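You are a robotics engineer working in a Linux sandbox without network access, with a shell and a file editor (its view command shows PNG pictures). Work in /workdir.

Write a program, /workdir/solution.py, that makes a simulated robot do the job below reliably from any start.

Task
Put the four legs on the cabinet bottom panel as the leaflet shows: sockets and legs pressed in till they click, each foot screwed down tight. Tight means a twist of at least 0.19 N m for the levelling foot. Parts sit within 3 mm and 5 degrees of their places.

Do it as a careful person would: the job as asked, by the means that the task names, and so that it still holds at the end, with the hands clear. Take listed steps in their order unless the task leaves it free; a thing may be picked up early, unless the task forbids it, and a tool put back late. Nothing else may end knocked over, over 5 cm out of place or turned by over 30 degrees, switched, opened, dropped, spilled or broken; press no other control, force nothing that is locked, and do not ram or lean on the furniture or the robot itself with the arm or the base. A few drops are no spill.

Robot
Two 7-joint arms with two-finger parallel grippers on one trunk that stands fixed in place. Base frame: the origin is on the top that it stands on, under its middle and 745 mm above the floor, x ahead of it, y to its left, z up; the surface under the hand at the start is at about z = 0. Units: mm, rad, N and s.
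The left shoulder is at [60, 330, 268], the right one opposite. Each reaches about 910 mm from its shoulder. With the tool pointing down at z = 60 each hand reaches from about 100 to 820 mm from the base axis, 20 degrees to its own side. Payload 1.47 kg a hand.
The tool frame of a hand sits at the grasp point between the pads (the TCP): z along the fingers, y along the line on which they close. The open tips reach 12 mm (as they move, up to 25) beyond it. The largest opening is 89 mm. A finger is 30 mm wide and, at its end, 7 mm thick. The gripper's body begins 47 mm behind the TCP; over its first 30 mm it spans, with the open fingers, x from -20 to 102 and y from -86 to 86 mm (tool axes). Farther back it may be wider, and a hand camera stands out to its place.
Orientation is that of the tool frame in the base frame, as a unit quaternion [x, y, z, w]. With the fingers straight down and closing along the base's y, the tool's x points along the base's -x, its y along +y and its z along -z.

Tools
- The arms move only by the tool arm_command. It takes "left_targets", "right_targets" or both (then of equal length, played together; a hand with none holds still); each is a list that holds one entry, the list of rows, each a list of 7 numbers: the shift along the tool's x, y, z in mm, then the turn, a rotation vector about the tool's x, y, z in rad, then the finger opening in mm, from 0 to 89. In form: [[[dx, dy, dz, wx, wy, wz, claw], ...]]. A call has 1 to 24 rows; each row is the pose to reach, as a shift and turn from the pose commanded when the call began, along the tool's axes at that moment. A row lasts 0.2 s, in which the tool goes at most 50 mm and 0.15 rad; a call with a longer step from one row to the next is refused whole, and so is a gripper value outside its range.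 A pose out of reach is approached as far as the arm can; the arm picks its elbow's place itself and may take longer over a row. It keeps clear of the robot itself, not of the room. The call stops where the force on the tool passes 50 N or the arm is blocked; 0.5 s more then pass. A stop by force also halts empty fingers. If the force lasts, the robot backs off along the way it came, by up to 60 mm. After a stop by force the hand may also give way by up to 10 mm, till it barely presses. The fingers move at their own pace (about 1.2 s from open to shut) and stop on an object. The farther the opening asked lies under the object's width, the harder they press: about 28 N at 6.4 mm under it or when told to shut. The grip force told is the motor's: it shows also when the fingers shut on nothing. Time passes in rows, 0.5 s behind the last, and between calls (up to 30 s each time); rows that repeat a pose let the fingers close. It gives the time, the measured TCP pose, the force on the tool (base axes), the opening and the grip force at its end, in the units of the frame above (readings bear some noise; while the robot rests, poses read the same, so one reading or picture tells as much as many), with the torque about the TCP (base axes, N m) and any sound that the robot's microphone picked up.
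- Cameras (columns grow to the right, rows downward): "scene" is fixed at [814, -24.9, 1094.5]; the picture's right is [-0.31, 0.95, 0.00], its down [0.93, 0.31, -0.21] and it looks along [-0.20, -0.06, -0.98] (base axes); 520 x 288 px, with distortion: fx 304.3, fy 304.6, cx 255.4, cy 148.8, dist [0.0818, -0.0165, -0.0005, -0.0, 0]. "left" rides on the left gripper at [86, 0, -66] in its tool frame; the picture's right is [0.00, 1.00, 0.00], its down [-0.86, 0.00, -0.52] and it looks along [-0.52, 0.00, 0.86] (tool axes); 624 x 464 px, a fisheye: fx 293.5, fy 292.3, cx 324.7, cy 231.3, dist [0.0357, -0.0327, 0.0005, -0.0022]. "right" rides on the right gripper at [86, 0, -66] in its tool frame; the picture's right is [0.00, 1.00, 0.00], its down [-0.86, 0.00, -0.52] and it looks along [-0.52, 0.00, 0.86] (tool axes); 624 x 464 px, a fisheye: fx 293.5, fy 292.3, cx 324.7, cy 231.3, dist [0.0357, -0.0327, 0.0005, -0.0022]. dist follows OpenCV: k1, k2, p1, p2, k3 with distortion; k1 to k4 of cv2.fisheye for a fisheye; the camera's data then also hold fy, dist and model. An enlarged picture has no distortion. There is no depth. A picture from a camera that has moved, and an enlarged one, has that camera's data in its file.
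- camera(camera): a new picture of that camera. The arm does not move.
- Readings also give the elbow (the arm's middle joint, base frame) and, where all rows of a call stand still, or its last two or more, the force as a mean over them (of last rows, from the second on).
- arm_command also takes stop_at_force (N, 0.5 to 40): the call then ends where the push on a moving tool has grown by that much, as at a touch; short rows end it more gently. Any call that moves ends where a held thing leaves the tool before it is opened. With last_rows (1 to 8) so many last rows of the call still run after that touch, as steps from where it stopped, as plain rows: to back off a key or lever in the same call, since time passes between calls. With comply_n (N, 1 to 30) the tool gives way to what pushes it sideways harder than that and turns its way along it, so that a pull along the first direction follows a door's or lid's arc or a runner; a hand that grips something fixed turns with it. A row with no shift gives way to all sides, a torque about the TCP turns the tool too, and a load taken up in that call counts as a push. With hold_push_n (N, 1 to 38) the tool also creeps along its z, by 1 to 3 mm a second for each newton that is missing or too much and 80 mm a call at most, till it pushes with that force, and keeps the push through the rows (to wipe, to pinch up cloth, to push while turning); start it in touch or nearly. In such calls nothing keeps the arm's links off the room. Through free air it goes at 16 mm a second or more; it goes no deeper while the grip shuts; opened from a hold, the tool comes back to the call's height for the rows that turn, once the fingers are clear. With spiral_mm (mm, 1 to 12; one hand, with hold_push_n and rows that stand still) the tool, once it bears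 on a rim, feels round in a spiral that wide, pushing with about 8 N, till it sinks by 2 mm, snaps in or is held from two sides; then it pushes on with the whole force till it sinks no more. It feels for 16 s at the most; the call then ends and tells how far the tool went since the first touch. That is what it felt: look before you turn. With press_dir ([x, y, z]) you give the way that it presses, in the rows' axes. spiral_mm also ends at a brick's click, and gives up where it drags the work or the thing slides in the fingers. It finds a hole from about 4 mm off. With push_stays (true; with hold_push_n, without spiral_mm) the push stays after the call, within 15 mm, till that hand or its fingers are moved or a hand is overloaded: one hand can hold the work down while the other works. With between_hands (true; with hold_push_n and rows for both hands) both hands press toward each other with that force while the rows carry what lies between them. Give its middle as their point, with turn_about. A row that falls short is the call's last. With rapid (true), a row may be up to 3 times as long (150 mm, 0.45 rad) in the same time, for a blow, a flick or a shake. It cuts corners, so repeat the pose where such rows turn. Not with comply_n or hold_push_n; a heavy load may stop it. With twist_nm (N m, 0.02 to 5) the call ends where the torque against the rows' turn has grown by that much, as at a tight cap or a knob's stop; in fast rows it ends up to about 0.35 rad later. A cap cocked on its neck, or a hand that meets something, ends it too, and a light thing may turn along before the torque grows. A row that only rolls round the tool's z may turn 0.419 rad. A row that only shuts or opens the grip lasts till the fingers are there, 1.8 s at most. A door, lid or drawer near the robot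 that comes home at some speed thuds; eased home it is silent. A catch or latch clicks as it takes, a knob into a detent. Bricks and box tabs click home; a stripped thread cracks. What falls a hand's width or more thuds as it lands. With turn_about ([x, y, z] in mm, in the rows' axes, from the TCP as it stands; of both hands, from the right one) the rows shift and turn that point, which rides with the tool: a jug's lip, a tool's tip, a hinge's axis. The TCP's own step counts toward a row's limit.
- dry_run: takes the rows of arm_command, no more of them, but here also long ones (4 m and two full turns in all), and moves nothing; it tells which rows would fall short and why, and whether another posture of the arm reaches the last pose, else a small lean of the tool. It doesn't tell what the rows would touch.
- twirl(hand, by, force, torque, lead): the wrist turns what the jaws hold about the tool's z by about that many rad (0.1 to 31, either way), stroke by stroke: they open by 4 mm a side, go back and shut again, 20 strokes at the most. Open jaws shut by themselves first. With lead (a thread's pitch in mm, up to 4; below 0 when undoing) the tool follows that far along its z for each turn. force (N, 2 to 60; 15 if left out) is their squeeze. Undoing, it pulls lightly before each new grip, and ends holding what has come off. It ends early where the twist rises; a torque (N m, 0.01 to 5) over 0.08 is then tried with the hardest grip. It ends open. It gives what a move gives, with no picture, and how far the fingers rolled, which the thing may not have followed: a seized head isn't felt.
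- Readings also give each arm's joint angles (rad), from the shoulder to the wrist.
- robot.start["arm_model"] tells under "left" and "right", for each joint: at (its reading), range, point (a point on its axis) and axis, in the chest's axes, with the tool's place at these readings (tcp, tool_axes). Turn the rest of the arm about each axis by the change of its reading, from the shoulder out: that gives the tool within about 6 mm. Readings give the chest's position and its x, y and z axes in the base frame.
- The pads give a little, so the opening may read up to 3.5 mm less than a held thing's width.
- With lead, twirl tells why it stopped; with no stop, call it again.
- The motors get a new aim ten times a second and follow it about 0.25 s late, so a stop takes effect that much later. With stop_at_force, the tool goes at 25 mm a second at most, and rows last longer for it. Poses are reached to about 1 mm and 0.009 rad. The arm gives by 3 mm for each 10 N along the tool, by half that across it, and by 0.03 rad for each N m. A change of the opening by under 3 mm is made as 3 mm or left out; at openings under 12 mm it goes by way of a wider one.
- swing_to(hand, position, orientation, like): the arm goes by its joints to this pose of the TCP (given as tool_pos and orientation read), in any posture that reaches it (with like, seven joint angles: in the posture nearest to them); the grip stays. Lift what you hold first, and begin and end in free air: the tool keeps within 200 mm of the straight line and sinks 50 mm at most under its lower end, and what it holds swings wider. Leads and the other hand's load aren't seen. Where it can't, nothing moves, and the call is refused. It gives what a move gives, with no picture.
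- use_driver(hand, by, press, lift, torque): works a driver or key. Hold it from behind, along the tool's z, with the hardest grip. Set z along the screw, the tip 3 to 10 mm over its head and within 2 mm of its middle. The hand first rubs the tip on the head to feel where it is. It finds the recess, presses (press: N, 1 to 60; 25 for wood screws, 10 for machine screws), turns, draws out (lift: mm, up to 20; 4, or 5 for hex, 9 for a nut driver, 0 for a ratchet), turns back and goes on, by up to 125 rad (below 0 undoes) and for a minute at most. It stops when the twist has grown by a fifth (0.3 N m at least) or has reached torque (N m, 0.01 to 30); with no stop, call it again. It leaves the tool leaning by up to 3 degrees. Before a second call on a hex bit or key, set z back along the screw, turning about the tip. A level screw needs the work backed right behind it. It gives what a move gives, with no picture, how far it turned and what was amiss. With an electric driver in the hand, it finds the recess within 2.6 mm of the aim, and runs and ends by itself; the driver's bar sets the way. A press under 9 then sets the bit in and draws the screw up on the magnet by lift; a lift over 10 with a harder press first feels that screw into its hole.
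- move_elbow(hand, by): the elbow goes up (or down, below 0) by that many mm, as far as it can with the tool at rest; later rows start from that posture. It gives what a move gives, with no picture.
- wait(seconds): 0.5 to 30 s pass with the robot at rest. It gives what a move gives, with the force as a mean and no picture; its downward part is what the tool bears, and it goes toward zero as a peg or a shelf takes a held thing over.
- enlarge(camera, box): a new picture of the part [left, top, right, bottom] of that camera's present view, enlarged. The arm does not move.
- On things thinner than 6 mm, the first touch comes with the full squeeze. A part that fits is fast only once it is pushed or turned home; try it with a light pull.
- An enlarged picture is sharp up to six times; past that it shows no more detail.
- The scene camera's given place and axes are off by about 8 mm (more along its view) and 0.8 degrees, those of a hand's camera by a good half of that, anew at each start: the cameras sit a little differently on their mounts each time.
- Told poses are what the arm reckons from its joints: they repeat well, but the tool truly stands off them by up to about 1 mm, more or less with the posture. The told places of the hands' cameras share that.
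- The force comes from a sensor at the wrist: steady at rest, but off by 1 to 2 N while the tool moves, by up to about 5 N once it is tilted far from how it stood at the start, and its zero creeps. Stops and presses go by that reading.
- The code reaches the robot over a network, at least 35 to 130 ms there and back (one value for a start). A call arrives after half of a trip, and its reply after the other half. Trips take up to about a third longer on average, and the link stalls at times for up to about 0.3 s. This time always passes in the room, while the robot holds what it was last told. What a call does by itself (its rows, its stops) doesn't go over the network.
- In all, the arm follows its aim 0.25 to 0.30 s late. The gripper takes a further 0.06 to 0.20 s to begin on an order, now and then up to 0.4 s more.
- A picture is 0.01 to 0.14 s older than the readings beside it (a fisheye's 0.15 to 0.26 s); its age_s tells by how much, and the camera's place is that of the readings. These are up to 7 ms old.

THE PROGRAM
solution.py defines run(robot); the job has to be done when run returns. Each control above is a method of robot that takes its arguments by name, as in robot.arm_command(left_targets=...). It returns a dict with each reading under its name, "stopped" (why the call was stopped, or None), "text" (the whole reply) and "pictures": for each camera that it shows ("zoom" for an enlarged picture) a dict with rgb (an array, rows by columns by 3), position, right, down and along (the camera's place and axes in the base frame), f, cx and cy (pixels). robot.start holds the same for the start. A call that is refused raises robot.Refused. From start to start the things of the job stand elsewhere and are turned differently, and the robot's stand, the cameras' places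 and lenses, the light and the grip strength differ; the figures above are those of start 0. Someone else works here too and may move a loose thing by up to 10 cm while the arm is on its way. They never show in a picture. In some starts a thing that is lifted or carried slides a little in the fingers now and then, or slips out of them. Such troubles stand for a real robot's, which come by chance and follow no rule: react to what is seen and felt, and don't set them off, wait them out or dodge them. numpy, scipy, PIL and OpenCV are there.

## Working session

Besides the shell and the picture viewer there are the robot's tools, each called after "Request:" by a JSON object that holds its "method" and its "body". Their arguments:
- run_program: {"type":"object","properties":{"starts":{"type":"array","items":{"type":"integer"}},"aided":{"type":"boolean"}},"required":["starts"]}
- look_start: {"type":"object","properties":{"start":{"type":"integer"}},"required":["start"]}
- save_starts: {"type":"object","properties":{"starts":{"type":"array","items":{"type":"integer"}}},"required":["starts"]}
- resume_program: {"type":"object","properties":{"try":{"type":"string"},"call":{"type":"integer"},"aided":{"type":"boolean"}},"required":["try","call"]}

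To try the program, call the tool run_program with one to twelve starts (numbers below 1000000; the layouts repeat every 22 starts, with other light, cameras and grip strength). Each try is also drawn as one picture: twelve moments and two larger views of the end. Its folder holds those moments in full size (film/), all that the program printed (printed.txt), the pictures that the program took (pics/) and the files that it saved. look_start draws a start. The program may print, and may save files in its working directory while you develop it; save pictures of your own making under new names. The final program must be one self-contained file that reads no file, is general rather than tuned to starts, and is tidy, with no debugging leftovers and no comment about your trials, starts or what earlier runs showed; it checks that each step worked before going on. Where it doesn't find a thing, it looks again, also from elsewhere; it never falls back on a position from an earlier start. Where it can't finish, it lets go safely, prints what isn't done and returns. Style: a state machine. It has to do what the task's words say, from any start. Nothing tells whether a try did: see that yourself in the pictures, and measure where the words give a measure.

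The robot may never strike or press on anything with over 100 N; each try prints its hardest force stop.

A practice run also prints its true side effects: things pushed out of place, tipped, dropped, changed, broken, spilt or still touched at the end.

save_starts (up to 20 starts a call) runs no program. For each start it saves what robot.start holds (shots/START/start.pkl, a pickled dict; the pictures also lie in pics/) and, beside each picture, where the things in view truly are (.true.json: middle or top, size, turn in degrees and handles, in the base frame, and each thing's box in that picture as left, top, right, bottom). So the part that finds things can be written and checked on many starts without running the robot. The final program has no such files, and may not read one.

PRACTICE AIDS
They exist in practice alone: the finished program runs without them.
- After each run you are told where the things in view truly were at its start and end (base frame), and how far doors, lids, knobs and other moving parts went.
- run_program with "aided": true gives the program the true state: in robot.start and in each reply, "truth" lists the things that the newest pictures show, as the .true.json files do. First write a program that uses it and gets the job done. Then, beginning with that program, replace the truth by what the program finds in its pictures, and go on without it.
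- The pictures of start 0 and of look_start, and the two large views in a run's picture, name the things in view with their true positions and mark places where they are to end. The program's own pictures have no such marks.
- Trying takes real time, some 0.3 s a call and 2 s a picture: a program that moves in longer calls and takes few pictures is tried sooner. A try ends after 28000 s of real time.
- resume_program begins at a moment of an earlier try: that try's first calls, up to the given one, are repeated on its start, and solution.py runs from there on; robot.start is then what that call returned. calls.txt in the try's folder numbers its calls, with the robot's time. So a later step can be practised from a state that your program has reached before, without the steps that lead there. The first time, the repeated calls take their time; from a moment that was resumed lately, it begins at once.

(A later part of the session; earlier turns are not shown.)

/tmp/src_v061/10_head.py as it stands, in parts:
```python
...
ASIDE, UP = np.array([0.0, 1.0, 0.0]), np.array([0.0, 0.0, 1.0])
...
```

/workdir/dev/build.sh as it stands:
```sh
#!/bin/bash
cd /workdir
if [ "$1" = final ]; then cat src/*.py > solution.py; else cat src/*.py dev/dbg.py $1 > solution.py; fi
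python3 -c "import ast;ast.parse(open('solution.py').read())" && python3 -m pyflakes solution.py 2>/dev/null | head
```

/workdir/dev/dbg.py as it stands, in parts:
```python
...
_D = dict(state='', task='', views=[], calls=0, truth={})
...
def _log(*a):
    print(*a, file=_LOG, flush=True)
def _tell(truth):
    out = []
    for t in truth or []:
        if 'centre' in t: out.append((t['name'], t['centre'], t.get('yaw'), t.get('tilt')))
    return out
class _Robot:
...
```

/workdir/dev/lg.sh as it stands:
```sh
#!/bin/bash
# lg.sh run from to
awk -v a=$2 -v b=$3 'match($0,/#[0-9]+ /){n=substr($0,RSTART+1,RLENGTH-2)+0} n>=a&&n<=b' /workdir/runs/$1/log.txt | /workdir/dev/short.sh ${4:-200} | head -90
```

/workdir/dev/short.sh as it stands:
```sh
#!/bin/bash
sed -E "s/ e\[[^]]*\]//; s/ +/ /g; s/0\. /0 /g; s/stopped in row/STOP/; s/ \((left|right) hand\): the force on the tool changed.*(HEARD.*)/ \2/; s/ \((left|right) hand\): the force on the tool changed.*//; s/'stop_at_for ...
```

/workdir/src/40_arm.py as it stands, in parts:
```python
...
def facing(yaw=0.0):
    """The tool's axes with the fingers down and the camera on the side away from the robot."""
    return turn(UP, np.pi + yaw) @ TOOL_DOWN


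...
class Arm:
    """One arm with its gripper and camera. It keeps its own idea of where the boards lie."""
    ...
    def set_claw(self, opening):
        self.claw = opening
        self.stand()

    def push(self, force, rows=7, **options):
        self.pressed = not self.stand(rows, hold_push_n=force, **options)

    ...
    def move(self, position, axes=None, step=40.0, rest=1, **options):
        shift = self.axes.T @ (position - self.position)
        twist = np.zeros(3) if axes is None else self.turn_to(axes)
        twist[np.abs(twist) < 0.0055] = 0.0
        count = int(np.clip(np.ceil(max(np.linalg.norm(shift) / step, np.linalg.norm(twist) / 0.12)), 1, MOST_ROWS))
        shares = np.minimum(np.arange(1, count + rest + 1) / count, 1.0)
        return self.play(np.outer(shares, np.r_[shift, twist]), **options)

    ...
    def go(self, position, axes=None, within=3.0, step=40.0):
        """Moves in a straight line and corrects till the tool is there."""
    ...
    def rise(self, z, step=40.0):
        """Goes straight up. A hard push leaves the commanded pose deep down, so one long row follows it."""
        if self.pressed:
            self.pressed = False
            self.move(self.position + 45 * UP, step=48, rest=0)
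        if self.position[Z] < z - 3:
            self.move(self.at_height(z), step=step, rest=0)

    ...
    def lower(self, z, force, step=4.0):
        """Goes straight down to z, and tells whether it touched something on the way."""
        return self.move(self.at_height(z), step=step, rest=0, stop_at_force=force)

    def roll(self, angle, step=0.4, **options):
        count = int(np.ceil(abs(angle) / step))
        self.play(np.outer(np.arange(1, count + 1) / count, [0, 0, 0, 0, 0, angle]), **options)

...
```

```bash
cd /workdir; dev/lg.sh 065_start30 383 453 220 | grep -v "^ #.* [lr] n" | head -50; dev/lg.sh 065_start30 440 453 220
```

```text
DROPPED the far left foot 3 5
RECOVER the far left foot
VERIFY the far left foot
 #390 look 86 left [('leg', [565.0, -5.0, 79.0], 90.0, 0)]
 locate ['FOOT'] [560.32 0.01 150.8 ] [0.05 0 0 ] moved [-5.98 4.64 0.55] share 0.17
 #393 look 87 left 
 boards [(array([ 486.62, -174.28, 18.09, 0 ]), np.float64(0.86)), (array([ 486.91, -337.59, 18.06, 0 ]), np.float64(0.42)), (array([486.45, -33.81, 18.49, 0 ]), np.float64(0.37))]
 #395 look 88 left [('leg', [565.0, -5.0, 79.0], 90.0, 0)]
 locate ['FOOT'] [560.02 0.28 150.42] [0.05 0 0 ] moved [-6.43 4.48 0.17] share 0.15
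SEARCH the far left foot
 #398 look 89 left 
 #400 look 90 left 
 #402 look 91 left 
 loose [364.2 88.5 64.2] tilt 55 yaw -87 share 0.45 ev 35
 loose [497.34 99.58 20.91] tilt 52 yaw 162 share 0.37 ev 23
 truly [('foot', [500.0, 114.0, 43.0], -29.0, 180)]
INSPECT the far left foot
 #404 look 92 left 
 #406 look 93 left [('leg holder', [486.0, 187.0, 11.0], 86.0, 0)]
 #408 look 94 left 
 loose [358.87 88.62 59.84] tilt 56 yaw -87 share 0.38 ev 22
 loose [397.42 62.13 24.55] tilt 77 yaw 177 share 0.34 ev 12
 truly [('foot', [500.0, 114.0, 43.0], -29.0, 180)]
SEARCH the far left foot
 #411 swing [-0.35 -0.15 0 2. 0 1.3 -0.35] -> [-0.138, -0.099, 0.463, 1.929, 0.047, 1.306, 0.312] [485.2, 176.0, 301.1] [81.1, 309.0, 563.9] None
 #413 look 95 right [('bottom panel', [485.0, -175.0, 9.0], 90.0, 0)]
 #415 look 96 right 
 #417 look 97 right 
 loose [ 346.92 -176.54 52.27] tilt 46 yaw -87 share 0.50 ev 60
 loose [ 685.14 -123.23 43.22] tilt 82 yaw 91 share 0.41 ev 19
 truly [('foot', [500.0, 114.0, 43.0], -29.0, 180)]
INSPECT the far left foot
 #419 look 98 right 
 #421 look 99 right 
 #423 look 100 right 
 loose [ 349.74 -174.04 56.92] tilt 56 yaw -88 share 0.46 ev 46
 truly [('foot', [500.0, 114.0, 43.0], -29.0, 180)]
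SEARCH the far left foot
 #426 swing [ 0.27 -0.15 -0.7 2. 0 1.3 -0.43] -> [0.209, -0.044, -0.627, 1.873, -0.026, 1.311, -0.407] [484.8, -524.7, 300.3] [95.2, -354.0, 563.0] None
 #428 look 101 left [('leg holder', [486.0, 187.0, 11.0], 86.0, 0)]
 #430 look 102 left 
 #432 look 103 left 
 loose [501.39 115.47 44.06] tilt 177 yaw 175 share 0.68 ev 134
 loose [689.33 108.28 31.45] tilt 82 yaw 91 share 0.51 ev 41
 truly [('foot', [500.0, 114.0, 43.0], -29.0, 180)]
INSPECT the far left foot
 #434 look 104 left 
 #436 look 105 left 
 #438 look 106 left 
 loose [500.87 115.64 43.24] tilt 178 yaw -5 share 0.70 ev 132
 #440 644.6 l n4 [-39.04 -80.18 0.2 0 0 0 71. ] -> [501.2, 115.9, 255.2] tilt[-2 -2] F[0.3, -0.5, 0.1] T[0.09, 0.04, 0.0] g71.2 j7 0.48 
 way [0] of 2 [501.34 112.43 48.82] yaw 100 lean 8
 #442 646.3 l n5 [ 0 0 0 0 0 -1.73 71. ] -> [502.0, 114.9, 255.1] tilt[-4 -5] F[0.4, -0.4, 0.0] T[0.07, 0.05, 0.0] g71.2 j7 2.21 
 #443 647.5 l n3 [-8.31 -1.56 0.14 -0.02 0.14 0 71. ] -> [501.2, 106.4, 255.0] tilt[ -7 137] F[0.3, 0.1, -0.3] T[-0.01, 0.05, 0.01] g71.2 j7 2.34 
 #444 649.7 l n8 [-22.04 -1.85 160.06 0 0 0 71. ] -> [501.1, 106.8, 93.0] tilt[-11 138] F[0.3, 0.1, 0.0] T[-0.01, 0.04, 0.0] g71.2 j7 2.48 
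 #445 653.6 l n16 [-0.62 0.65 44.53 0 0 0 71. ] {saf: 5} -> [501.2, 112.3, 49.2] tilt[-11 138] F[0.1, 0.0, 0.1] T[0.0, 0.01, 0.0] g71.2 j7 2.52 
 #446 655.8 l n2 [0 0 0 0 0 0 0.] -> [501.3, 112.3, 49.5] tilt[-11 138] F[0.0, -0.1, 0.2] T[0.02, -0.01, 0.0] g55.6 j7 2.52 
 #447 657.2 l n4 [ 4.13 0.34 -29.71 0 0 0 0 ] -> [501.6, 112.6, 79.7] tilt[-11 138] F[0.3, -0.2, -0.4] T[0.03, 0.03, 0.0] g55.6 j7 2.48 
SET_DOWN the far left foot
 #448 659.5 l n8 [ 24.16 1.99 -173.62 0 0 0 0 ] -> [501.4, 112.7, 254.4] tilt[-11 138] F[0.2, -0.1, -0.5] T[0.03, 0.03, 0.0] g55.6 j7 2.33 
 #449 660.9 l n3 [ 0 0 0 0.01 -0.14 0 0 ] -> [501.8, 112.3, 254.3] tilt[-1 -2] F[0.3, -0.5, -0.7] T[0.08, 0.05, 0.0] g55.6 j7 2.21 
 #450 662.5 l n5 [0 0 0 0 0 1.73 0 ] -> [501.5, 112.6, 254.1] tilt[0 4] F[0.3, -0.4, -0.3] T[0.07, 0.05, 0.0] g55.6 j7 0.49 
 #451 664.6 l n7 [-16.22 222.5 -1.79 0 0 0 0 ] -> [485.4, -110.2, 255.7] tilt[0 0] F[-0.1, 0.1, -0.6] T[0.0, -0.02, -0.01] g55.6 j7 0.98 
 way none of 0
SETBACK it can't be set down
RECOVER the far left foot
 #452 665.8 l n2 [0 0 0 0 0 0 0.] -> [485.4, -109.7, 255.6] tilt[0 2] F[0.0, 0.0, -0.7] T[0.01, 0.0, 0.0] g55.6 j7 0.98 
SET_DOWN the far left foot
 way none of 0
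SETBACK it can't be set down
RECOVER the far left foot
 #453 667.0 l n2 [0 0 0 0 0 0 0.] -> [485.4, -109.7, 255.6] tilt[0 2] F[0.0, 0.1, -0.8] T[-0.01, 0.0, 0.0] g55.6 j7 0.98 
SET_DOWN the far left foot
 way none of 0
SETBACK it can't be set down
RECOVER the far left foot
```

```bash
cd /workdir; dev/lg.sh 064_start206 264 272 190; echo ...; dev/lg.sh 064_start202 326 333 190; echo ...; grep -A8 "^PRESS_LEG" runs/064_start206/log.txt | dev/short.sh 190 | head -40; grep -n "^762\|^763\|^764\|^ *76[2-5]" runs/065_start41/calls.txt | cut -c1-200; ls dev
```

```text
 #264 354.4 l n2 [ 0.6 -2.12 -0 0 0 0 0 ] -> [565.5, -3.3, 182.1] tilt[ 0 -2] F[0.0, -0.1, 0.0] T[0.02, 0.0, 0.01] g55.6 j7 0.63 
 offset 2.2 1.3
 #265 357.1 l n13 [ 0 -0.04 18.1 0 0 0 0 ] {saf: 2.5} -> [565.6, -4.6, 171.9] tilt[ 0 -2] F[-0.5, -0.6, 1.1] T[0.01, 0.0, 0.01] g55.6 j7 0.63 STOP 10
 #266 360.5 l n7 [0 0 0 0 0 0 0.] {push: 4, 'spiral_mm': 2.5} -> [565.8, -5.1, 159.7] tilt[-4 4] F[0.0, -0.4, 0.9] T[-0.03, 0.0, 0.01] g55.6 j7 0.64 STOP 7 (left hand): it sank and bears aga
 #267 look 60 left [('leg', [565.0, -5.0, 79.0], 90.0, 0), ('foot', [565.0, -5.0, 138.0], 90.0, 0)]
 #268 362.3 l n2 [ 0 0 0 0 0 0 75.3] -> [565.7, -5.2, 159.6] tilt[-4 6] F[0.1, -0.2, 0.5] T[0.03, 0.0, 0.01] g75.1 j7 0.64 HEARD snap
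SCREW the far left foot
 #269 363.2 l n1 [ -0.16 -0.24 -39.65 0 0 0 75.3 ] -> [565.1, -5.0, 199.0] tilt[-6 6] F[-0.3, 0.0, -0.1] T[0.01, -0.03, 0.0] g75.1 j7 0.63 
 #270 364.9 l n5 [ 0 0 0 0 0 -1.72 38. ] -> [566.2, -5.0, 198.8] tilt[-3 8] F[-0.1, -0.1, 0.5] T[0.02, -0.02, -0.01] g38.5 j7 2.27 
 #271 366.1 l n2 [-0.65 -1.97 1.05 0 0 0 38. ] -> [563.8, -6.3, 198.0] tilt[-2 7] F[-0.1, 0.0, 0.4] T[0.0, -0.02, 0.0] g38.5 j7 2.27 
 #272 370.0 l n18 [-0.13 0.02 17.75 0 0 0 38. ] {saf: 1.5} -> [564.0, -6.5, 183.9] tilt[-2 7] F[-0.5, 0.0, 1.0] T[0.03, -0.06, 0.01] g38.5 j7 2.27 STOP 17
...
 #326 432.6 l n1 [0 0 0 0 0 0.05 0 ] -> [564.3, 95.4, 148.7] tilt[-2 -4] F[-0.4, -0.2, -0.2] T[0.05, -0.05, 0.21] g55.7 j7 0.30 
 #327 433.4 l n1 [0 0 0 0 0 0.05 0 ] -> [564.4, 95.4, 148.7] tilt[-3 -6] F[-2.6, 1.1, 0.6] T[0.07, -0.08, 0.24] g55.7 j7 0.26 
 #328 434.2 l n1 [0 0 0 0 0 0.05 0 ] -> [564.7, 94.6, 148.4] tilt[-3 -4] F[-0.4, 0.0, -0.1] T[0.09, 0.0, -0.01] g55.7 j7 0.20 HEARD pop
 #329 435.6 l n2 [ 0 0 0 0 0 0 75.3] -> [564.4, 94.8, 149.2] tilt[-3 -4] F[-0.6, -0.4, -0.1] T[0.07, -0.1, -0.01] g75.2 j7 0.20 HEARD snap
 #330 436.6 l n2 [ -0.05 0.14 -33.05 0 0 0 75.3 ] -> [564.3, 94.5, 181.4] tilt[-3 -4] F[-0.6, -0.4, -0.2] T[0.06, -0.09, -0.01] g75.2 j7 0.20 
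TIGHTEN the far left foot
 #331 438.0 l n1 [ 0 0 0 0 0 -0.29 68. ] -> [564.7, 94.8, 181.3] tilt[-2 -4] F[-0.5, -0.3, -0.2] T[0.05, -0.09, 0.0] g67.8 j7 0.47 
 #332 440.4 l n9 [ 0.06 -0.13 32.05 0 0 0 68. ] {saf: 3} -> [564.7, 94.8, 149.7] tilt[-2 -4] F[-0.4, -0.5, 0.2] T[0.07, -0.07, 0.0] g67.8 j7 0.48 
 #333 441.4 l n2 [ 0 0 0 0 0 0 68.] -> [564.7, 94.8, 150.1] tilt[-2 -4] F[-0.5, -0.5, 0.1] T[0.07, -0.08, 0.0] g67.8 j7 0.48 
...
PRESS_LEG the far left leg
 #172 226.9 l n15 [-0.11 0.11 28.43 0 0 0 0 ] {saf: 4} -> [563.9, -6.4, 122.2] tilt[2 2] F[-0.1, -0.4, 1.1] T[-0.05, 0.03, 0.0] g34.8 j7 0.61 STOP 15
 #173 229.6 l n10 [0 0 0 0 0 0 0.] {push: 23} -> [564.9, -6.2, 120.6] tilt[6 4] F[-9.4, 6.4, 22.2] T[0.2, 0.21, -0.01] g34.8 j7 0.61 HEARD snap
 #174 231.9 l n2 [ 0 0 0 0 0 0 54.7] -> [564.0, -5.9, 120.6] tilt[8 0] F[0.1, -0.1, 0.4] T[0.02, 0.01, 0.0] g54.9 j7 0.61 
VERIFY the far left leg
 #175 232.9 l n1 [ 0.36 0 -45. 0 0 0 54.7 ] -> [564.2, -5.6, 151.5] tilt[2 0] F[0.1, -0.2, 0.5] T[0.03, 0.0, 0.0] g54.9 j7 0.60 
 #176 234.0 l n2 [ 0.08 0 -39.5 0 0 0 54.7 ] -> [563.2, -5.9, 191.0] tilt[2 0] F[0.1, -0.3, -0.1] T[0.03, 0.01, 0.0] g54.9 j7 0.60 
 #177 235.0 l n2 [ 0.91 -0.11 -15. 0 0 0 54.7 ] -> [565.1, -5.8, 205.7] tilt[0 0] F[0.1, -0.1, 0.3] T[0.01, 0.01, 0.0] g54.9 j7 0.60 
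 #178 look 40 left [('leg', [565.0, -5.0, 79.0], 90.0, 0)]
--
PRESS_LEG the near left leg
 #195 260.2 l n15 [ 0.06 0.06 29.27 0 0 0 0 ] {saf: 4} -> [405.2, -5.6, 121.7] tilt[-4 0] F[-0.3, -0.7, 1.0] T[-0.08, 0.04, 0.01] g34.8 j7 0.80 STOP 15
 #196 262.9 l n10 [0 0 0 0 0 0 0.] {push: 23} -> [405.9, -5.8, 120.5] tilt[0 4] F[-8.2, 6.5, 22.6] T[0.19, 0.21, 0.01] g34.8 j7 0.81 HEARD snap
 #197 265.2 l n2 [ 0 0 0 0 0 0 54.7] -> [404.9, -5.4, 120.4] tilt[ 2 -2] F[0.1, 0.0, 0.3] T[0.01, 0.02, 0.01] g54.9 j7 0.81 
VERIFY the near left leg
 #198 266.0 l n1 [ 0.09 0.09 -45. 0 0 0 54.7 ] -> [404.9, -5.1, 153.8] tilt[ 0 -2] F[-0.1, -0.1, 0.1] T[0.02, 0.0, 0.0] g54.9 j7 0.79 
 #199 267.1 l n2 [ 0 0.07 -37.2 0 0 0 54.7 ] -> [405.8, -5.4, 190.6] tilt[0 0] F[-0.1, -0.1, 0.0] T[0.03, 0.0, 0.0] g54.9 j7 0.78 
 #200 268.1 l n2 [ -1.04 0.29 -15.4 0 0 -0.01 54.7 ] -> [404.2, -6.0, 206.2] tilt[-2 2] F[0.1, 0.1, 0.2] T[-0.02, 0.01, 0.0] g54.9 j7 0.79 
 #201 look 45 left [('leg', [405.0, -5.0, 79.0], 90.0, 0)]
--
PRESS_LEG the far right leg
 #219 294.3 r n16 [-0.24 0.24 30.04 0 0 0 0 ] {saf: 4} -> [563.1, -345.9, 121.8] tilt[6 6] F[0.4, -0.2, 1.0] T[0.01, 0.1, 0.0] g34.8 j7 -0.18 STOP 16
 #220 297.0 r n10 [0 0 0 0 0 0 0.] {push: 23} -> [564.2, -346.1, 120.4] tilt[10 8] F[-10.3, 0.7, 23.6] T[-0.04, 0.28, 0.0] g34.8 j7 -0.19 HEARD snap
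 #221 299.3 r n2 [ 0 0 0 0 0 0 54.7] -> [563.4, -345.7, 120.2] tilt[10 4] F[0.4, 0.2, 0.2] T[-0.03, 0.05, 0.0] g54.9 j7 -0.18 
VERIFY the far right leg
 #222 300.1 r n1 [ 0.45 -0.18 -45. 0 0 0 54.7 ] -> [562.3, -345.3, 152.5] tilt[2 6] F[0.3, 0.0, 0.2] T[-0.01, 0.04, -0.01] g54.9 j7 -0.15 
 #223 301.2 r n2 [ 0.08 -0.23 -38.5 0 0 0 54.7 ] -> [562.8, -345.8, 191.8] tilt[4 6] F[0.6, 0.0, 0.3] T[0.0, 0.09, 0.0] g54.9 j7 -0.12 
 #224 302.2 r n2 [ 0.13 0.28 -14.2 -0.01 0 0.01 54.7 ] -> [563.3, -345.8, 206.3] tilt[ 2 -4] F[0.5, -0.2, 0.1] T[0.02, 0.08, 0.0] g54.9 j7 -0.09 
 #225 look 50 right [('leg', [564.0, -345.0, 79.0], 90.0, 0)]
--
PRESS_LEG the near right leg
 #242 326.8 r n15 [-0.12 -0.18 29.19 0 0 0 0 ] {saf: 4} -> [403.4, -344.8, 121.2] tilt[ 4 -6] F[0.4, -0.7, 0.7] T[-0.05, 0.12, 0.0] g34.8 j7 0.10 STOP 15
 #243 329.4 r n10 [0 0 0 0 0 0 0.] {push: 23} -> [404.7, -345.0, 119.8] tilt[ 8 -6] F[-8.0, -1.6, 22.0] T[0.0, 0.24, 0.02] g34.8 j7 0.09 HEARD snap
 #244 332.4 r n2 [ 0 0 0 0 0 0 54.7] -> [403.3, -345.4, 119.8] tilt[14 -2] F[0.5, 0.0, -0.1] T[-0.01, 0.07, 0.0] g54.9 j7 0.09 
VERIFY the near right leg
 #245 333.2 r n1 [ 0.63 0.09 -45. 0 0 0 54.7 ] -> [403.6, -344.5, 155.1] tilt[ 8 -2] F[0.5, -0.3, 0.1] T[0.04, 0.07, -0.01] g54.9 j7 0.10 
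 #246 334.3 r n2 [ 0.29 0.07 -35.9 0 0 0 54.7 ] -> [403.3, -344.6, 190.8] tilt[ 6 -2] F[0.5, -0.6, -0.1] T[0.07, 0.08, 0.0] g54.9 j7 0.11 
 #247 335.3 r n2 [ 0.25 1.3 -15.2 0 -0.01 0 54.7 ] -> [403.8, -345.9, 205.8] tilt[-6 0] F[0.3, -0.2, 0.0] T[0.02, 0.05, 0.0] g54.9 j7 0.10 
 #248 look 55 right [('leg', [404.0, -345.0, 79.0], 90.0, 0)]
762:762 1162.5 s arm_command
763:763 1164.5 s arm_command
764:764 1165.5 s arm_command
765:765 1166.5 s arm_command
ba0.py
base.py
build.sh
cal.pkl
dbg.py
drop.py
drop_s.py
geo.py
js.sh
kin.py
lg.sh
mont.py
post.py
py.sh
rec.sh
reseat.py
short.sh
st.py
stop_after.py
stud_off.py
t_head.py
tune.py
util.py
vt.py
```

```bash
cd /workdir; cat > /tmp/e1.py <<'E'


def run(robot):
    arm = Arm(_Robot(robot), 'left'); _D['job'] = None
    arm.claw = 68.0
    arm.go([406.3, 44.4, 195], facing(0), within=1.0)
    arm.go([406.3, 44.4, 181], facing(0), within=.5)
    arm.lower(150.3, 3)
    arm.go([406.3, 44.4, 150.3], within=.5)
    for o in (60., 57., 0.): arm.set_claw(o)
    for f, kw in ((16, dict(comply_n=1.5)), (23, dict(comply_n=1.5)), (30, dict(comply_n=1.5)), (37, dict(comply_n=1.5))):
        arm.push(f, **kw)
        if arm.clicked: break
    arm.set_claw(75.)
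    arm.rise(220)
    print(open('log.txt').read())
E
dev/build.sh /tmp/e1.py
```

```text
(no output)
```

Request:
{"method": "resume_program", "body": {"try": "065_start41", "call": 764, "aided": true}}

```text
start 41: the program ran to its end; ended at 1190 s after 16 calls; force stops 0; side effects: none; picture: runs/066_start41/film.png
truly, at the start (base frame, mm): leg socket middle [578.0, -537.0, 31.0], turned 88.0 degrees; cabinet leg middle [388.0, -530.0, 59.0], turned 88.0 degrees; levelling foot middle [483.0, -534.0, 27.0], turned 88.0 degrees; leg socket middle [581.0, -445.0, 31.0], turned 88.0 degrees; cabinet leg middle [392.0, -438.0, 59.0], turned 88.0 degrees; levelling foot middle [486.0, -442.0, 27.0], turned 88.0 degrees; leg socket middle [560.0, 189.0, 31.0], turned 91.0 degrees; cabinet leg middle [370.0, 185.0, 59.0], turned 91.0 degrees; levelling foot middle [465.0, 187.0, 27.0], turned 91.0 degrees; leg socket middle [558.0, 281.0, 31.0], turned 91.0 degrees; cabinet leg middle [368.0, 277.0, 59.0], turned 91.0 degrees; levelling foot middle [463.0, 279.0, 27.0], turned 91.0 degrees; cabinet base leaflet middle [191.0, -52.0, 133.0], turned 87.0 degrees; leg holder middle [464.0, 233.0, 11.0], turned 91.0 degrees; cabinet bottom panel middle [485.0, -125.0, 9.0], turned 90.0 degrees; leg holder middle [485.0, -488.0, 11.0], turned 88.0 degrees
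truly, at the end (base frame, mm): leg socket middle [405.0, -295.0, 27.0], turned 90.0 degrees; cabinet leg middle [405.0, -295.0, 79.0], turned -111.0 degrees; levelling foot middle [483.0, -534.0, 27.0], turned 88.0 degrees; leg socket middle [565.0, -295.0, 27.0], turned 90.0 degrees; cabinet leg middle [565.0, -295.0, 79.0], turned 91.0 degrees; levelling foot middle [486.0, -442.0, 27.0], turned 88.0 degrees; leg socket middle [566.0, 44.0, 27.0], turned 90.0 degrees; cabinet leg middle [565.0, 44.0, 79.0], turned 87.0 degrees; levelling foot middle [565.0, 44.0, 129.0], turned 97.0 degrees; leg socket middle [406.0, 44.0, 27.0], turned -90.0 degrees; cabinet leg middle [405.0, 45.0, 79.0], turned 92.0 degrees; levelling foot middle [405.0, 45.0, 129.0], turned 33.0 degrees; cabinet base leaflet middle [191.0, -52.0, 133.0], turned 87.0 degrees; leg holder middle [464.0, 233.0, 11.0], turned 91.0 degrees; cabinet bottom panel middle [485.0, -125.0, 9.0], turned 90.0 degrees; leg holder middle [485.0, -488.0, 11.0], turned 88.0 degrees
truly, parts that move: vice handle turns from 0 (shut) to 4900 (open) degrees: 0 at the start, 0 to 0 on the way, 0 at the end
.3] tilt[2 0] F[-0.5, -0.3, 0.5] T[0.06, -0.08, 0.01] g68.0 j7 0.68 e[0.27 -0.02 0.42]  
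  #3 1168.9 l n4 [ 0.3 -0.6  0.3  0.   0.   0.  68. ]  -> [406.8, 44.8, 181.0] tilt[2 0] F[-0.3, -0.2, 0.2] T[0.03, -0.06, 0.01] g68.4 j7 0.68 e[0.26 -0.02 0.42]  
  #4 1171.1 l n8 [-0.06  0.   30.7   0.    0.    0.   68.  ] {'stop_at_force': 3} -> [406.4, 45.1, 149.4] tilt[2 0] F[-0.4, -0.3, 0.3] T[0.04, -0.07, 0.0] g68.0 j7 0.70 e[0.27 0.03 0.42]  
  #5 1172.5 l n4 [-0.1  0.7 -0.9  0.   0.   0.  68. ]  -> [406.4, 43.5, 151.1] tilt[2 0] F[-0.6, -0.2, 0.2] T[0.03, -0.09, 0.01] g68.4 j7 0.70 e[0.27 0.03 0.43]  
  #6 1174.0 l n4 [-0.11 -0.9   0.8   0.    0.    0.   68.  ]  -> [406.3, 44.9, 149.7] tilt[2 0] F[-0.5, -0.2, 0.5] T[0.03, -0.09, 0.0] g68.4 j7 0.70 e[0.27 0.03 0.42]  
  #7 1175.4 l n2 [ 0.  0.  0.  0.  0.  0. 60.]  -> [406.3, 44.9, 149.7] tilt[2 0] F[-0.4, -0.1, 0.6] T[0.02, -0.08, 0.01] g60.4 j7 0.70 e[0.27 0.03 0.42]  
  #8 1176.4 l n2 [ 0.  0.  0.  0.  0.  0. 57.]  -> [406.3, 44.9, 149.7] tilt[2 0] F[-0.2, -0.1, 0.8] T[0.02, -0.04, 0.0] g57.2 j7 0.70 e[0.27 0.03 0.42]  
  #9 1177.8 l n2 [0. 0. 0. 0. 0. 0. 0.]  -> [406.5, 44.7, 150.8] tilt[2 0] F[-0.5, -0.2, 3.0] T[0.08, -0.02, 0.0] g54.8 j7 0.70 e[0.27 0.03 0.42]  
  #10 1179.8 l n7 [0. 0. 0. 0. 0. 0. 0.] {'hold_push_n': 16, 'comply_n': 1.5} -> [408.0, 43.9, 150.3] tilt[2 8] F[-1.1, 1.0, 15.7] T[0.16, 0.0, 0.0] g54.8 j7 0.71 e[0.27 0.04 0.42]  
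  #11 1181.9 l n7 [0. 0. 0. 0. 0. 0. 0.] {'hold_push_n': 23, 'comply_n': 1.5} -> [406.7, 43.9, 148.8] tilt[4 8] F[-1.2, 0.2, 21.0] T[-0.01, -0.19, 0.0] g54.8 j7 0.71 e[0.27 0.04 0.42]  
  #12 1183.9 l n7 [0. 0. 0. 0. 0. 0. 0.] {'hold_push_n': 30, 'comply_n': 1.5} -> [407.0, 44.2, 146.8] tilt[6 4] F[-0.6, -0.4, 28.4] T[0.02, -0.02, -0.03] g54.8 j7 0.71 e[0.27 0.04 0.42]  
  #13 1185.9 l n7 [0. 0. 0. 0. 0. 0. 0.] {'hold_push_n': 37, 'comply_n': 1.5} -> [407.1, 44.3, 131.9] tilt[2 4] F[-0.6, -0.5, 28.8] T[0.05, -0.03, -0.03] g55.6 j7 0.71 e[0.27 0.07 0.42]  
  #14 1188.2 l n2 [ 0.  0.  0.  0.  0.  0. 75.]  -> [406.4, 44.7, 132.3] tilt[0 6] F[0.1, -0.3, 0.5] T[0.04, 0.0, -0.01] g75.2 j7 0.71 e[0.27 0.07 0.42]  
  #15 1189.0 l n1 [ -0.    -0.27 -45.     0.     0.     0.    75.  ]  -> [401.0, 48.5, 159.5] tilt[-16  12] F[-0.4, 0.0, 0.1] T[0.01, -0.07, -0.01] g75.2 j7 0.68 e[0.27 0.01 0.42]  
  #16 1190.0 l n2 [ -0.97  -0.72 -60.49   0.     0.     0.    75.  ]  -> [401.5, 48.9, 220.9] tilt[-14  12] F[-0.3, -0.2, 0.2] T[0.02, -0.06, -0.01] g75.2 j7 0.65 e[0.27 -0.07 0.41]
```

```bash
cd /workdir; cat > /tmp/e1.py <<'E'


def run(robot):
    arm = Arm(_Robot(robot), 'left'); _D['job'] = None
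    def tr():
        r = arm.robot.camera(camera='left'); _log('   TRUE', [t for t in _tell(r['truth']) if abs(t[1][0]-405) < 9 and abs(t[1][1]-45) < 9])
    def twist():
        for _ in range(4): arm.roll(0.05)
    arm.claw = 68.0
    arm.go([406.3, 44.4, 195], facing(0), within=1.0)
    arm.go([406.3, 44.4, 181], facing(0), within=.5)
    arm.lower(150.3, 3)
    arm.go([406.3, 44.4, 150.3], within=.5)
    tr()
    for o in (60., 57., 0.): arm.set_claw(o)
    twist(); tr()
    for f, kw in ((16, dict(comply_n=1.5)), (23, dict(comply_n=1.5)), (28, dict(comply_n=1.5))):
        arm.push(f, **kw); tr()
        if arm.clicked: break
    arm.set_claw(75.); tr()
    arm.rise(200); tr()
    arm.go([406.3, 44.4, 181], facing(0), within=.5)
    arm.lower(149.5, 3)
    arm.go([406.3, 44.4, 149.5], within=.5)
    for o in (60., 57., 0.): arm.set_claw(o)
    twist(); tr()
    arm.move(arm.position + 10 * UP, step=1, stop_at_force=6); tr()
    arm.set_claw(75.); tr()
E
dev/build.sh /tmp/e1.py
```

```text
(no output)
```

Request:
{"method": "resume_program", "body": {"try": "065_start41", "call": 764, "aided": true}}

```text
start 41: the program ran to its end; ended at 1203 s after 38 calls; force stops 0; side effects: none; picture: runs/067_start41/film.png
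truly, at the start (base frame, mm): leg socket middle [578.0, -537.0, 31.0], turned 88.0 degrees; cabinet leg middle [388.0, -530.0, 59.0], turned 88.0 degrees; levelling foot middle [483.0, -534.0, 27.0], turned 88.0 degrees; leg socket middle [581.0, -445.0, 31.0], turned 88.0 degrees; cabinet leg middle [392.0, -438.0, 59.0], turned 88.0 degrees; levelling foot middle [486.0, -442.0, 27.0], turned 88.0 degrees; leg socket middle [560.0, 189.0, 31.0], turned 91.0 degrees; cabinet leg middle [370.0, 185.0, 59.0], turned 91.0 degrees; levelling foot middle [465.0, 187.0, 27.0], turned 91.0 degrees; leg socket middle [558.0, 281.0, 31.0], turned 91.0 degrees; cabinet leg middle [368.0, 277.0, 59.0], turned 91.0 degrees; levelling foot middle [463.0, 279.0, 27.0], turned 91.0 degrees; cabinet base leaflet middle [191.0, -52.0, 133.0], turned 87.0 degrees; leg holder middle [464.0, 233.0, 11.0], turned 91.0 degrees; cabinet bottom panel middle [485.0, -125.0, 9.0], turned 90.0 degrees; leg holder middle [485.0, -488.0, 11.0], turned 88.0 degrees
truly, at the end (base frame, mm): leg socket middle [405.0, -295.0, 27.0], turned 90.0 degrees; cabinet leg middle [405.0, -295.0, 79.0], turned -111.0 degrees; levelling foot middle [483.0, -534.0, 27.0], turned 88.0 degrees; leg socket middle [565.0, -295.0, 27.0], turned 90.0 degrees; cabinet leg middle [565.0, -295.0, 79.0], turned 91.0 degrees; levelling foot middle [486.0, -442.0, 27.0], turned 88.0 degrees; leg socket middle [566.0, 44.0, 27.0], turned 90.0 degrees; cabinet leg middle [565.0, 44.0, 79.0], turned 87.0 degrees; levelling foot middle [565.0, 44.0, 129.0], turned 97.0 degrees; leg socket middle [406.0, 44.0, 27.0], turned -90.0 degrees; cabinet leg middle [406.0, 44.0, 80.0], turned 68.0 degrees; levelling foot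 middle [406.0, 44.0, 130.0], turned 9.0 degrees; cabinet bottom panel middle [485.0, -125.0, 9.0], turned 90.0 degrees; cabinet base leaflet middle [191.0, -52.0, 133.0], turned 87.0 degrees; leg holder middle [464.0, 233.0, 11.0], turned 91.0 degrees; leg holder middle [485.0, -488.0, 11.0], turned 88.0 degrees
```

```bash
cd /workdir; dev/short.sh 200 < runs/067_start41/log.txt
```

```text
 #1 1166.5 l n2 [ 4.3 4.06 3.93 -0.02 0.02 0 68. ] -> [406.3, 44.7, 195.1] tilt[2 0] F[-0.5, -0.1, 0.3] T[0.01, -0.07, 0.0] g68.4 j7 0.67 
 #2 1167.5 l n2 [-0.03 0.3 14.1 0 0 0 68. ] -> [405.9, 43.9, 181.4] tilt[2 0] F[-0.3, -0.1, 0.6] T[0.02, -0.06, 0.01] g68.4 j7 0.68 
 #3 1169.7 l n8 [-0.06 0 31.1 0 0 0 68. ] {saf: 3} -> [405.9, 44.5, 149.3] tilt[2 0] F[-0.2, -0.2, 0.3] T[0.03, -0.05, 0.01] g68.4 j7 0.70 
 TRUE [('leg', [405.0, 45.0, 80.0], 91.0, 0), ('foot', [405.0, 45.0, 130.0], 31.0, 0)]
 #5 1171.2 l n2 [ 0 0 0 0 0 0 60.] -> [405.7, 44.2, 150.1] tilt[2 0] F[-0.2, -0.5, 0.8] T[0.08, -0.04, 0.0] g60.0 j7 0.70 
 #6 1172.2 l n2 [ 0 0 0 0 0 0 57.] -> [405.6, 44.2, 150.0] tilt[2 0] F[-0.4, -0.2, 0.6] T[0.04, -0.07, 0.0] g57.2 j7 0.70 
 #7 1173.7 l n2 [0 0 0 0 0 0 0.] -> [405.8, 44.1, 150.2] tilt[2 0] F[-0.8, 0.1, 3.2] T[0.07, -0.04, 0.0] g55.2 j7 0.70 
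 #8 1174.5 l n1 [0 0 0 0 0 0.05 0 ] -> [406.0, 44.0, 150.2] tilt[2 0] F[-0.6, 0.3, 3.2] T[0.04, -0.04, 0.0] g55.2 j7 0.65 
 #9 1175.3 l n1 [0 0 0 0 0 0.05 0 ] -> [406.1, 44.0, 150.2] tilt[2 2] F[-0.9, 0.2, 3.0] T[0.07, -0.05, 0.01] g55.2 j7 0.60 
 #10 1176.1 l n1 [0 0 0 0 0 0.05 0 ] -> [406.2, 43.9, 150.2] tilt[0 2] F[-0.8, 0.5, 2.9] T[0.04, -0.01, 0.0] g55.2 j7 0.56 
 #11 1176.9 l n1 [0 0 0 0 0 0.05 0 ] -> [406.3, 43.6, 150.3] tilt[0 2] F[-0.9, 0.6, 3.1] T[0.02, -0.02, 0.01] g55.2 j7 0.51 
 TRUE [('leg', [406.0, 44.0, 80.0], 79.0, 0), ('foot', [406.0, 44.0, 130.0], 20.0, 0)]
 #13 1179.0 l n7 [0 0 0 0 0 0 0.] {push: 16, 'comply_n': 1.5} -> [408.0, 43.1, 149.9] tilt[-2 4] F[-1.2, 1.4, 15.4] T[0.09, -0.01, 0.0] g55.2 j7 0.50 
 TRUE [('leg', [407.0, 44.0, 80.0], 79.0, 1), ('foot', [408.0, 44.0, 130.0], 20.0, 1)]
 #15 1181.1 l n7 [0 0 0 0 0 0 0.] {push: 23, 'comply_n': 1.5} -> [407.5, 42.8, 148.7] tilt[5 6] F[-2.8, 1.6, 23.8] T[-0.04, -0.06, 0.0] g55.2 j7 0.51 
 TRUE [('leg', [406.0, 44.0, 79.0], 79.0, 1), ('foot', [407.0, 43.0, 129.0], 20.0, 1)]
 #17 1183.2 l n7 [0 0 0 0 0 0 0.] {push: 28, 'comply_n': 1.5} -> [406.6, 43.5, 148.0] tilt[9 5] F[-1.0, 0.5, 26.7] T[0.03, -0.06, -0.02] g54.8 j7 0.51 
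 TRUE [('leg', [406.0, 44.0, 78.0], 80.0, 0), ('foot', [406.0, 44.0, 128.0], 20.0, 0)]
 #19 1185.8 l n2 [ 0 0 0 0 0 0 75.] -> [405.9, 43.8, 147.7] tilt[10 3] F[-0.2, -0.3, 0.3] T[0.04, -0.04, 0.0] g74.4 j7 0.51 
 TRUE [('leg', [406.0, 44.0, 79.0], 80.0, 0), ('foot', [406.0, 44.0, 129.0], 20.0, 0)]
 #21 1186.7 l n1 [ 0.43 -0.23 -45. 0 0 0 75. ] -> [402.2, 48.0, 176.1] tilt[-7 11] F[-0.2, -0.2, 0.5] T[0.04, -0.04, -0.01] g74.4 j7 0.48 
 #22 1187.5 l n1 [ -0.21 -0.22 -23.9 0 0 0 75. ] -> [402.2, 47.2, 199.9] tilt[-12 17] F[-0.1, -0.4, 0.2] T[0.06, -0.03, 0.01] g74.4 j7 0.48 
 TRUE [('leg', [406.0, 44.0, 79.0], 80.0, 0), ('foot', [406.0, 44.0, 129.0], 20.0, 0)]
 #24 1188.8 l n3 [ 4.88 2.18 18.8 -0.02 0.01 -0.2 75. ] -> [406.0, 44.9, 181.7] tilt[-2 -2] F[-0.4, -0.1, 0.5] T[0.02, -0.08, 0.0] g74.4 j7 0.68 
 #25 1191.2 l n9 [ 0.06 -0.06 32.2 0 0 0 75. ] {saf: 3} -> [406.9, 44.6, 148.9] tilt[-2 -2] F[-0.2, -0.2, 0.5] T[0.04, -0.05, 0.01] g74.4 j7 0.70 
 #26 1192.6 l n4 [-0.6 0.2 -0.6 0 0 0 75. ] -> [405.9, 44.1, 150.2] tilt[-2 -2] F[-0.2, -0.2, 0.5] T[0.03, -0.05, 0.0] g74.4 j7 0.70 
 #27 1194.0 l n2 [ 0 0 0 0 0 0 60.] -> [405.9, 44.1, 150.1] tilt[-2 -2] F[-0.3, -0.2, 0.2] T[0.03, -0.05, 0.0] g59.6 j7 0.70 
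 #28 1195.1 l n2 [ 0 0 0 0 0 0 57.] -> [405.9, 44.1, 150.0] tilt[-2 -2] F[-0.1, -0.2, 0.5] T[0.03, -0.03, 0.0] g56.4 j7 0.70 
 #29 1196.7 l n2 [0 0 0 0 0 0 0.] -> [406.0, 44.0, 150.3] tilt[-2 -2] F[-0.7, 0.4, 2.8] T[0.05, 0.01, 0.0] g55.6 j7 0.70 
 #30 1197.5 l n1 [0 0 0 0 0 0.05 0 ] -> [406.2, 44.1, 150.3] tilt[-2 -2] F[-0.6, 0.3, 3.0] T[0.07, -0.04, 0.03] g55.6 j7 0.65 
 #31 1198.3 l n1 [0 0 0 0 0 0.05 0 ] -> [406.3, 44.1, 150.3] tilt[-2 0] F[-0.8, 0.2, 3.1] T[0.07, 0.0, 0.04] g55.6 j7 0.61 
 #32 1199.1 l n1 [0 0 0 0 0 0.05 0 ] -> [406.4, 44.0, 150.3] tilt[-4 0] F[-1.0, 0.3, 2.9] T[0.06, -0.03, 0.02] g55.6 j7 0.55 
 #33 1200.0 l n1 [0 0 0 0 0 0.05 0 ] -> [406.4, 44.1, 150.3] tilt[-4 0] F[-0.8, 0.4, 3.1] T[0.05, 0.0, 0.03] g55.6 j7 0.50 
 TRUE [('leg', [406.0, 44.0, 79.0], 68.0, 0), ('foot', [406.0, 44.0, 129.0], 9.0, 0)]
 #35 1201.5 l n12 [ -0.04 0 -10 0 0 0 0 ] {saf: 6} -> [406.2, 44.0, 151.8] tilt[-2 0] F[-0.2, 0.0, 1.2] T[0.01, -0.06, 0.0] g55.6 j7 0.50 STOP 5
 TRUE [('leg', [406.0, 44.0, 80.0], 68.0, 0), ('foot', [406.0, 44.0, 130.0], 9.0, 0)]
 #37 1203.0 l n2 [ 0 0 0 0 0 0 75.] -> [406.2, 44.0, 151.7] tilt[-2 0] F[-0.4, -0.3, 0.8] T[0.04, -0.06, 0.0] g75.2 j7 0.50 
 TRUE [('leg', [406.0, 44.0, 80.0], 68.0, 0), ('foot', [406.0, 44.0, 130.0], 9.0, 0)]
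```

```bash
cd /workdir; cat > /tmp/e1.py <<'E'


def run(robot):
    arm = Arm(_Robot(robot), 'left'); _D['job'] = None
    def tr():
        r = arm.robot.camera(camera='left'); _log('   TRUE', [t for t in _tell(r['truth']) if abs(t[1][0]-405) < 9 and abs(t[1][1]-45) < 9])
    def twist():
        for _ in range(3): arm.roll(0.05)
    arm.claw = 68.0
    arm.go([406.3, 44.4, 195], facing(0), within=1.0)
    arm.go([406.3, 44.4, 181], facing(0), within=.5)
    arm.lower(150.3, 3)
    arm.go([406.3, 44.4, 150.3], within=.5)
    tr()
    for o in (60., 57., 0.): arm.set_claw(o)
    for lift in (0, 4, 8, 14):
        if lift:
            arm.move(arm.position + lift * UP, step=2); tr()
            arm.lower(148, 4, step=2)
        arm.push(23, rows=10); tr()
        if arm.clicked: break
    arm.set_claw(75.); tr()
    arm.rise(200); tr()
E
dev/build.sh /tmp/e1.py
```

```text
(no output)
```

Request:
{"method": "resume_program", "body": {"try": "065_start41", "call": 764, "aided": true}}

```text
start 41: the program ran to its end; ended at 1197 s after 29 calls; force stops 0; side effects: none; picture: runs/068_start41/film.png
truly, at the start (base frame, mm): leg socket middle [578.0, -537.0, 31.0], turned 88.0 degrees; cabinet leg middle [388.0, -530.0, 59.0], turned 88.0 degrees; levelling foot middle [483.0, -534.0, 27.0], turned 88.0 degrees; leg socket middle [581.0, -445.0, 31.0], turned 88.0 degrees; cabinet leg middle [392.0, -438.0, 59.0], turned 88.0 degrees; levelling foot middle [486.0, -442.0, 27.0], turned 88.0 degrees; leg socket middle [560.0, 189.0, 31.0], turned 91.0 degrees; cabinet leg middle [370.0, 185.0, 59.0], turned 91.0 degrees; levelling foot middle [465.0, 187.0, 27.0], turned 91.0 degrees; leg socket middle [558.0, 281.0, 31.0],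 turned 91.0 degrees; cabinet leg middle [368.0, 277.0, 59.0], turned 91.0 degrees; levelling foot middle [463.0, 279.0, 27.0], turned 91.0 degrees; cabinet base leaflet middle [191.0, -52.0, 133.0], turned 87.0 degrees; leg holder middle [464.0, 233.0, 11.0], turned 91.0 degrees; cabinet bottom panel middle [485.0, -125.0, 9.0], turned 90.0 degrees; leg holder middle [485.0, -488.0, 11.0], turned 88.0 degrees
truly, at the end (base frame, mm): leg socket middle [405.0, -295.0, 27.0], turned 90.0 degrees; cabinet leg middle [405.0, -295.0, 79.0], turned -111.0 degrees; levelling foot middle [483.0, -534.0, 27.0], turned 88.0 degrees; leg socket middle [565.0, -296.0, 27.0], turned 90.0 degrees; cabinet leg middle [565.0, -296.0, 79.0], turned 91.0 degrees; levelling foot middle [486.0, -442.0, 27.0], turned 88.0 degrees; leg socket middle [566.0, 44.0, 27.0], turned 90.0 degrees; cabinet leg middle [565.0, 44.0, 79.0], turned 87.0 degrees; levelling foot middle [565.0, 44.0, 129.0], turned 97.0 degrees; leg socket middle [406.0, 44.0, 27.0], turned -90.0 degrees; cabinet leg middle [406.0, 44.0, 79.0], turned 91.0 degrees; levelling foot middle [406.0, 44.0, 129.0], turned 32.0 degrees; cabinet base leaflet middle [191.0, -52.0, 133.0], turned 87.0 degrees; cabinet bottom panel middle [485.0, -125.0, 9.0], turned 90.0 degrees; leg holder middle [464.0, 233.0, 11.0], turned 91.0 degrees; leg holder middle [485.0, -488.0, 11.0], turned 88.0 degrees
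```

```bash
cd /workdir; dev/short.sh 200 < runs/068_start41/log.txt
```

```text
 #1 1166.5 l n2 [ 4.3 4.06 3.93 -0.02 0.02 0 68. ] -> [406.3, 44.7, 195.1] tilt[2 0] F[-0.5, -0.1, 0.3] T[0.01, -0.07, 0.0] g68.4 j7 0.67 
 #2 1167.5 l n2 [-0.03 0.3 14.1 0 0 0 68. ] -> [405.9, 43.9, 181.4] tilt[2 0] F[-0.3, -0.1, 0.6] T[0.02, -0.06, 0.01] g68.4 j7 0.68 
 #3 1169.7 l n8 [-0.06 0 31.1 0 0 0 68. ] {saf: 3} -> [405.9, 44.5, 149.3] tilt[2 0] F[-0.2, -0.2, 0.3] T[0.03, -0.05, 0.01] g68.4 j7 0.70 
 TRUE [('leg', [405.0, 45.0, 80.0], 91.0, 0), ('foot', [405.0, 45.0, 130.0], 31.0, 0)]
 #5 1171.2 l n2 [ 0 0 0 0 0 0 60.] -> [405.7, 44.2, 150.1] tilt[2 0] F[-0.2, -0.5, 0.8] T[0.08, -0.04, 0.0] g60.0 j7 0.70 
 #6 1172.2 l n2 [ 0 0 0 0 0 0 57.] -> [405.6, 44.2, 150.0] tilt[2 0] F[-0.4, -0.2, 0.6] T[0.04, -0.07, 0.0] g57.2 j7 0.70 
 #7 1173.7 l n2 [0 0 0 0 0 0 0.] -> [405.8, 44.1, 150.2] tilt[2 0] F[-0.8, 0.1, 3.2] T[0.07, -0.04, 0.0] g55.2 j7 0.70 
 #8 1176.3 l n10 [0 0 0 0 0 0 0.] {push: 23} -> [408.6, 42.7, 148.7] tilt[14 2] F[-3.9, 3.7, 21.7] T[0.3, -0.03, 0.01] g54.8 j7 0.71 
 TRUE [('leg', [407.0, 44.0, 79.0], 91.0, 2), ('foot', [408.0, 43.0, 129.0], 32.0, 2)]
 #10 1177.6 l n3 [ 0.06 -0.01 -4. 0 0 0 0 ] -> [408.5, 43.0, 148.7] tilt[12 -2] F[-2.5, 1.9, 16.2] T[0.17, -0.07, 0.0] g54.8 j7 0.71 
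 TRUE [('leg', [407.0, 44.0, 79.0], 91.0, 1), ('foot', [408.0, 43.0, 129.0], 32.0, 1)]
 #12 1178.5 l n1 [-0.01 -0 0.7 0 0 0 0 ] {saf: 4} -> [408.5, 43.0, 148.7] tilt[12 -2] F[-2.5, 2.0, 16.3] T[0.15, -0.07, 0.0] g54.8 j7 0.71 
 #13 1181.1 l n10 [0 0 0 0 0 0 0.] {push: 23} -> [409.1, 42.5, 148.7] tilt[12 0] F[-4.9, 3.8, 23.2] T[0.24, 0.08, 0.0] g54.8 j7 0.71 
 TRUE [('leg', [407.0, 43.0, 79.0], 91.0, 2), ('foot', [409.0, 43.0, 129.0], 32.0, 2)]
 #15 1183.0 l n6 [ 0.1 -0 -8. 0 0 0 0 ] -> [408.3, 43.3, 148.7] tilt[14 -6] F[0.0, -0.2, 8.5] T[-0.02, -0.26, -0.01] g54.8 j7 0.70 
 TRUE [('leg', [407.0, 44.0, 79.0], 91.0, 1), ('foot', [408.0, 44.0, 129.0], 32.0, 1)]
 #17 1183.9 l n1 [-0.01 -0 0.7 0 0 0 0 ] {saf: 4} -> [408.5, 43.1, 148.8] tilt[12 -4] F[-0.9, 0.9, 10.4] T[0.03, -0.14, 0.01] g54.8 j7 0.71 
 #18 1186.5 l n10 [0 0 0 0 0 0 0.] {push: 23} -> [409.3, 42.4, 148.5] tilt[12 0] F[-4.6, 3.6, 23.1] T[0.22, 0.1, -0.01] g54.8 j7 0.71 
 TRUE [('leg', [407.0, 43.0, 79.0], 91.0, 2), ('foot', [409.0, 43.0, 129.0], 32.0, 2)]
 #20 1189.0 l n9 [ 0.17 -0 -14. 0 0 0 0 ] -> [406.9, 43.6, 150.1] tilt[ 6 -4] F[0.9, -1.2, 0.3] T[-0.1, -0.25, 0.0] g54.8 j7 0.70 
 TRUE [('leg', [406.0, 44.0, 80.0], 91.0, 1), ('foot', [407.0, 44.0, 130.0], 32.0, 1)]
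 #22 1190.0 l n2 [-0.01 -0.01 2.1 0 0 0 0 ] {saf: 4} -> [406.9, 43.7, 150.0] tilt[ 6 -6] F[0.3, -1.1, 3.9] T[-0.08, -0.19, 0.0] g54.8 j7 0.70 
 #23 1192.7 l n10 [0 0 0 0 0 0 0.] {push: 23} -> [409.2, 42.5, 148.3] tilt[12 -2] F[-4.4, 2.8, 23.4] T[0.24, 0.05, 0.01] g54.8 j7 0.71 
 TRUE [('leg', [407.0, 44.0, 79.0], 91.0, 2), ('foot', [409.0, 43.0, 129.0], 32.0, 2)]
 #25 1195.2 l n2 [ 0 0 0 0 0 0 75.] -> [408.8, 42.9, 148.6] tilt[12 0] F[0.1, -0.3, 0.2] T[0.04, 0.01, 0.0] g74.4 j7 0.71 
 TRUE [('leg', [406.0, 44.0, 79.0], 91.0, 0), ('foot', [406.0, 44.0, 129.0], 32.0, 0)]
 #27 1196.1 l n1 [ 0.54 -0 -45. 0 0 0 75. ] -> [406.8, 43.9, 181.1] tilt[2 0] F[0.0, -0.3, 0.5] T[0.04, -0.02, 0.0] g74.4 j7 0.68 
 #28 1196.9 l n1 [ 0.04 -0 -18.9 0 0 0 75. ] -> [406.2, 44.3, 199.5] tilt[2 0] F[-0.3, -0.2, 0.1] T[0.04, -0.04, 0.0] g74.4 j7 0.67 
 TRUE [('leg', [406.0, 44.0, 79.0], 91.0, 0), ('foot', [406.0, 44.0, 129.0], 32.0, 0)]
```

```bash
cd /workdir; cat > /tmp/e1.py <<'E'


def run(robot):
    arm = Arm(_Robot(robot), 'left'); _D['job'] = None
    def tr():
        r = arm.robot.camera(camera='left'); _log('   TRUE', [t for t in _tell(r['truth']) if abs(t[1][0]-405) < 9 and abs(t[1][1]-45) < 9])
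    for lift in (3, 7, 14, 26):
        arm.claw = 68.0
        arm.go([406.0, 44.4, 195], facing(0), within=1.0)
        arm.go([406.0, 44.4, 181], facing(0), within=.5)
        arm.lower(150.3, 3)
        arm.go([406.0, 44.4, 150.3], within=.5)
        for o in (60., 57., 0.): arm.set_claw(o)
        arm.move(arm.position + lift * UP, step=2); tr()
        arm.lower(148, 4, step=2)
        arm.push(23, comply_n=1.5)
        if not arm.clicked: arm.push(28, comply_n=1.5)
        tr()
        arm.set_claw(75.)
        arm.rise(200); tr()
        if arm.clicked: break
E
dev/build.sh /tmp/e1.py
```

```text
(no output)
```

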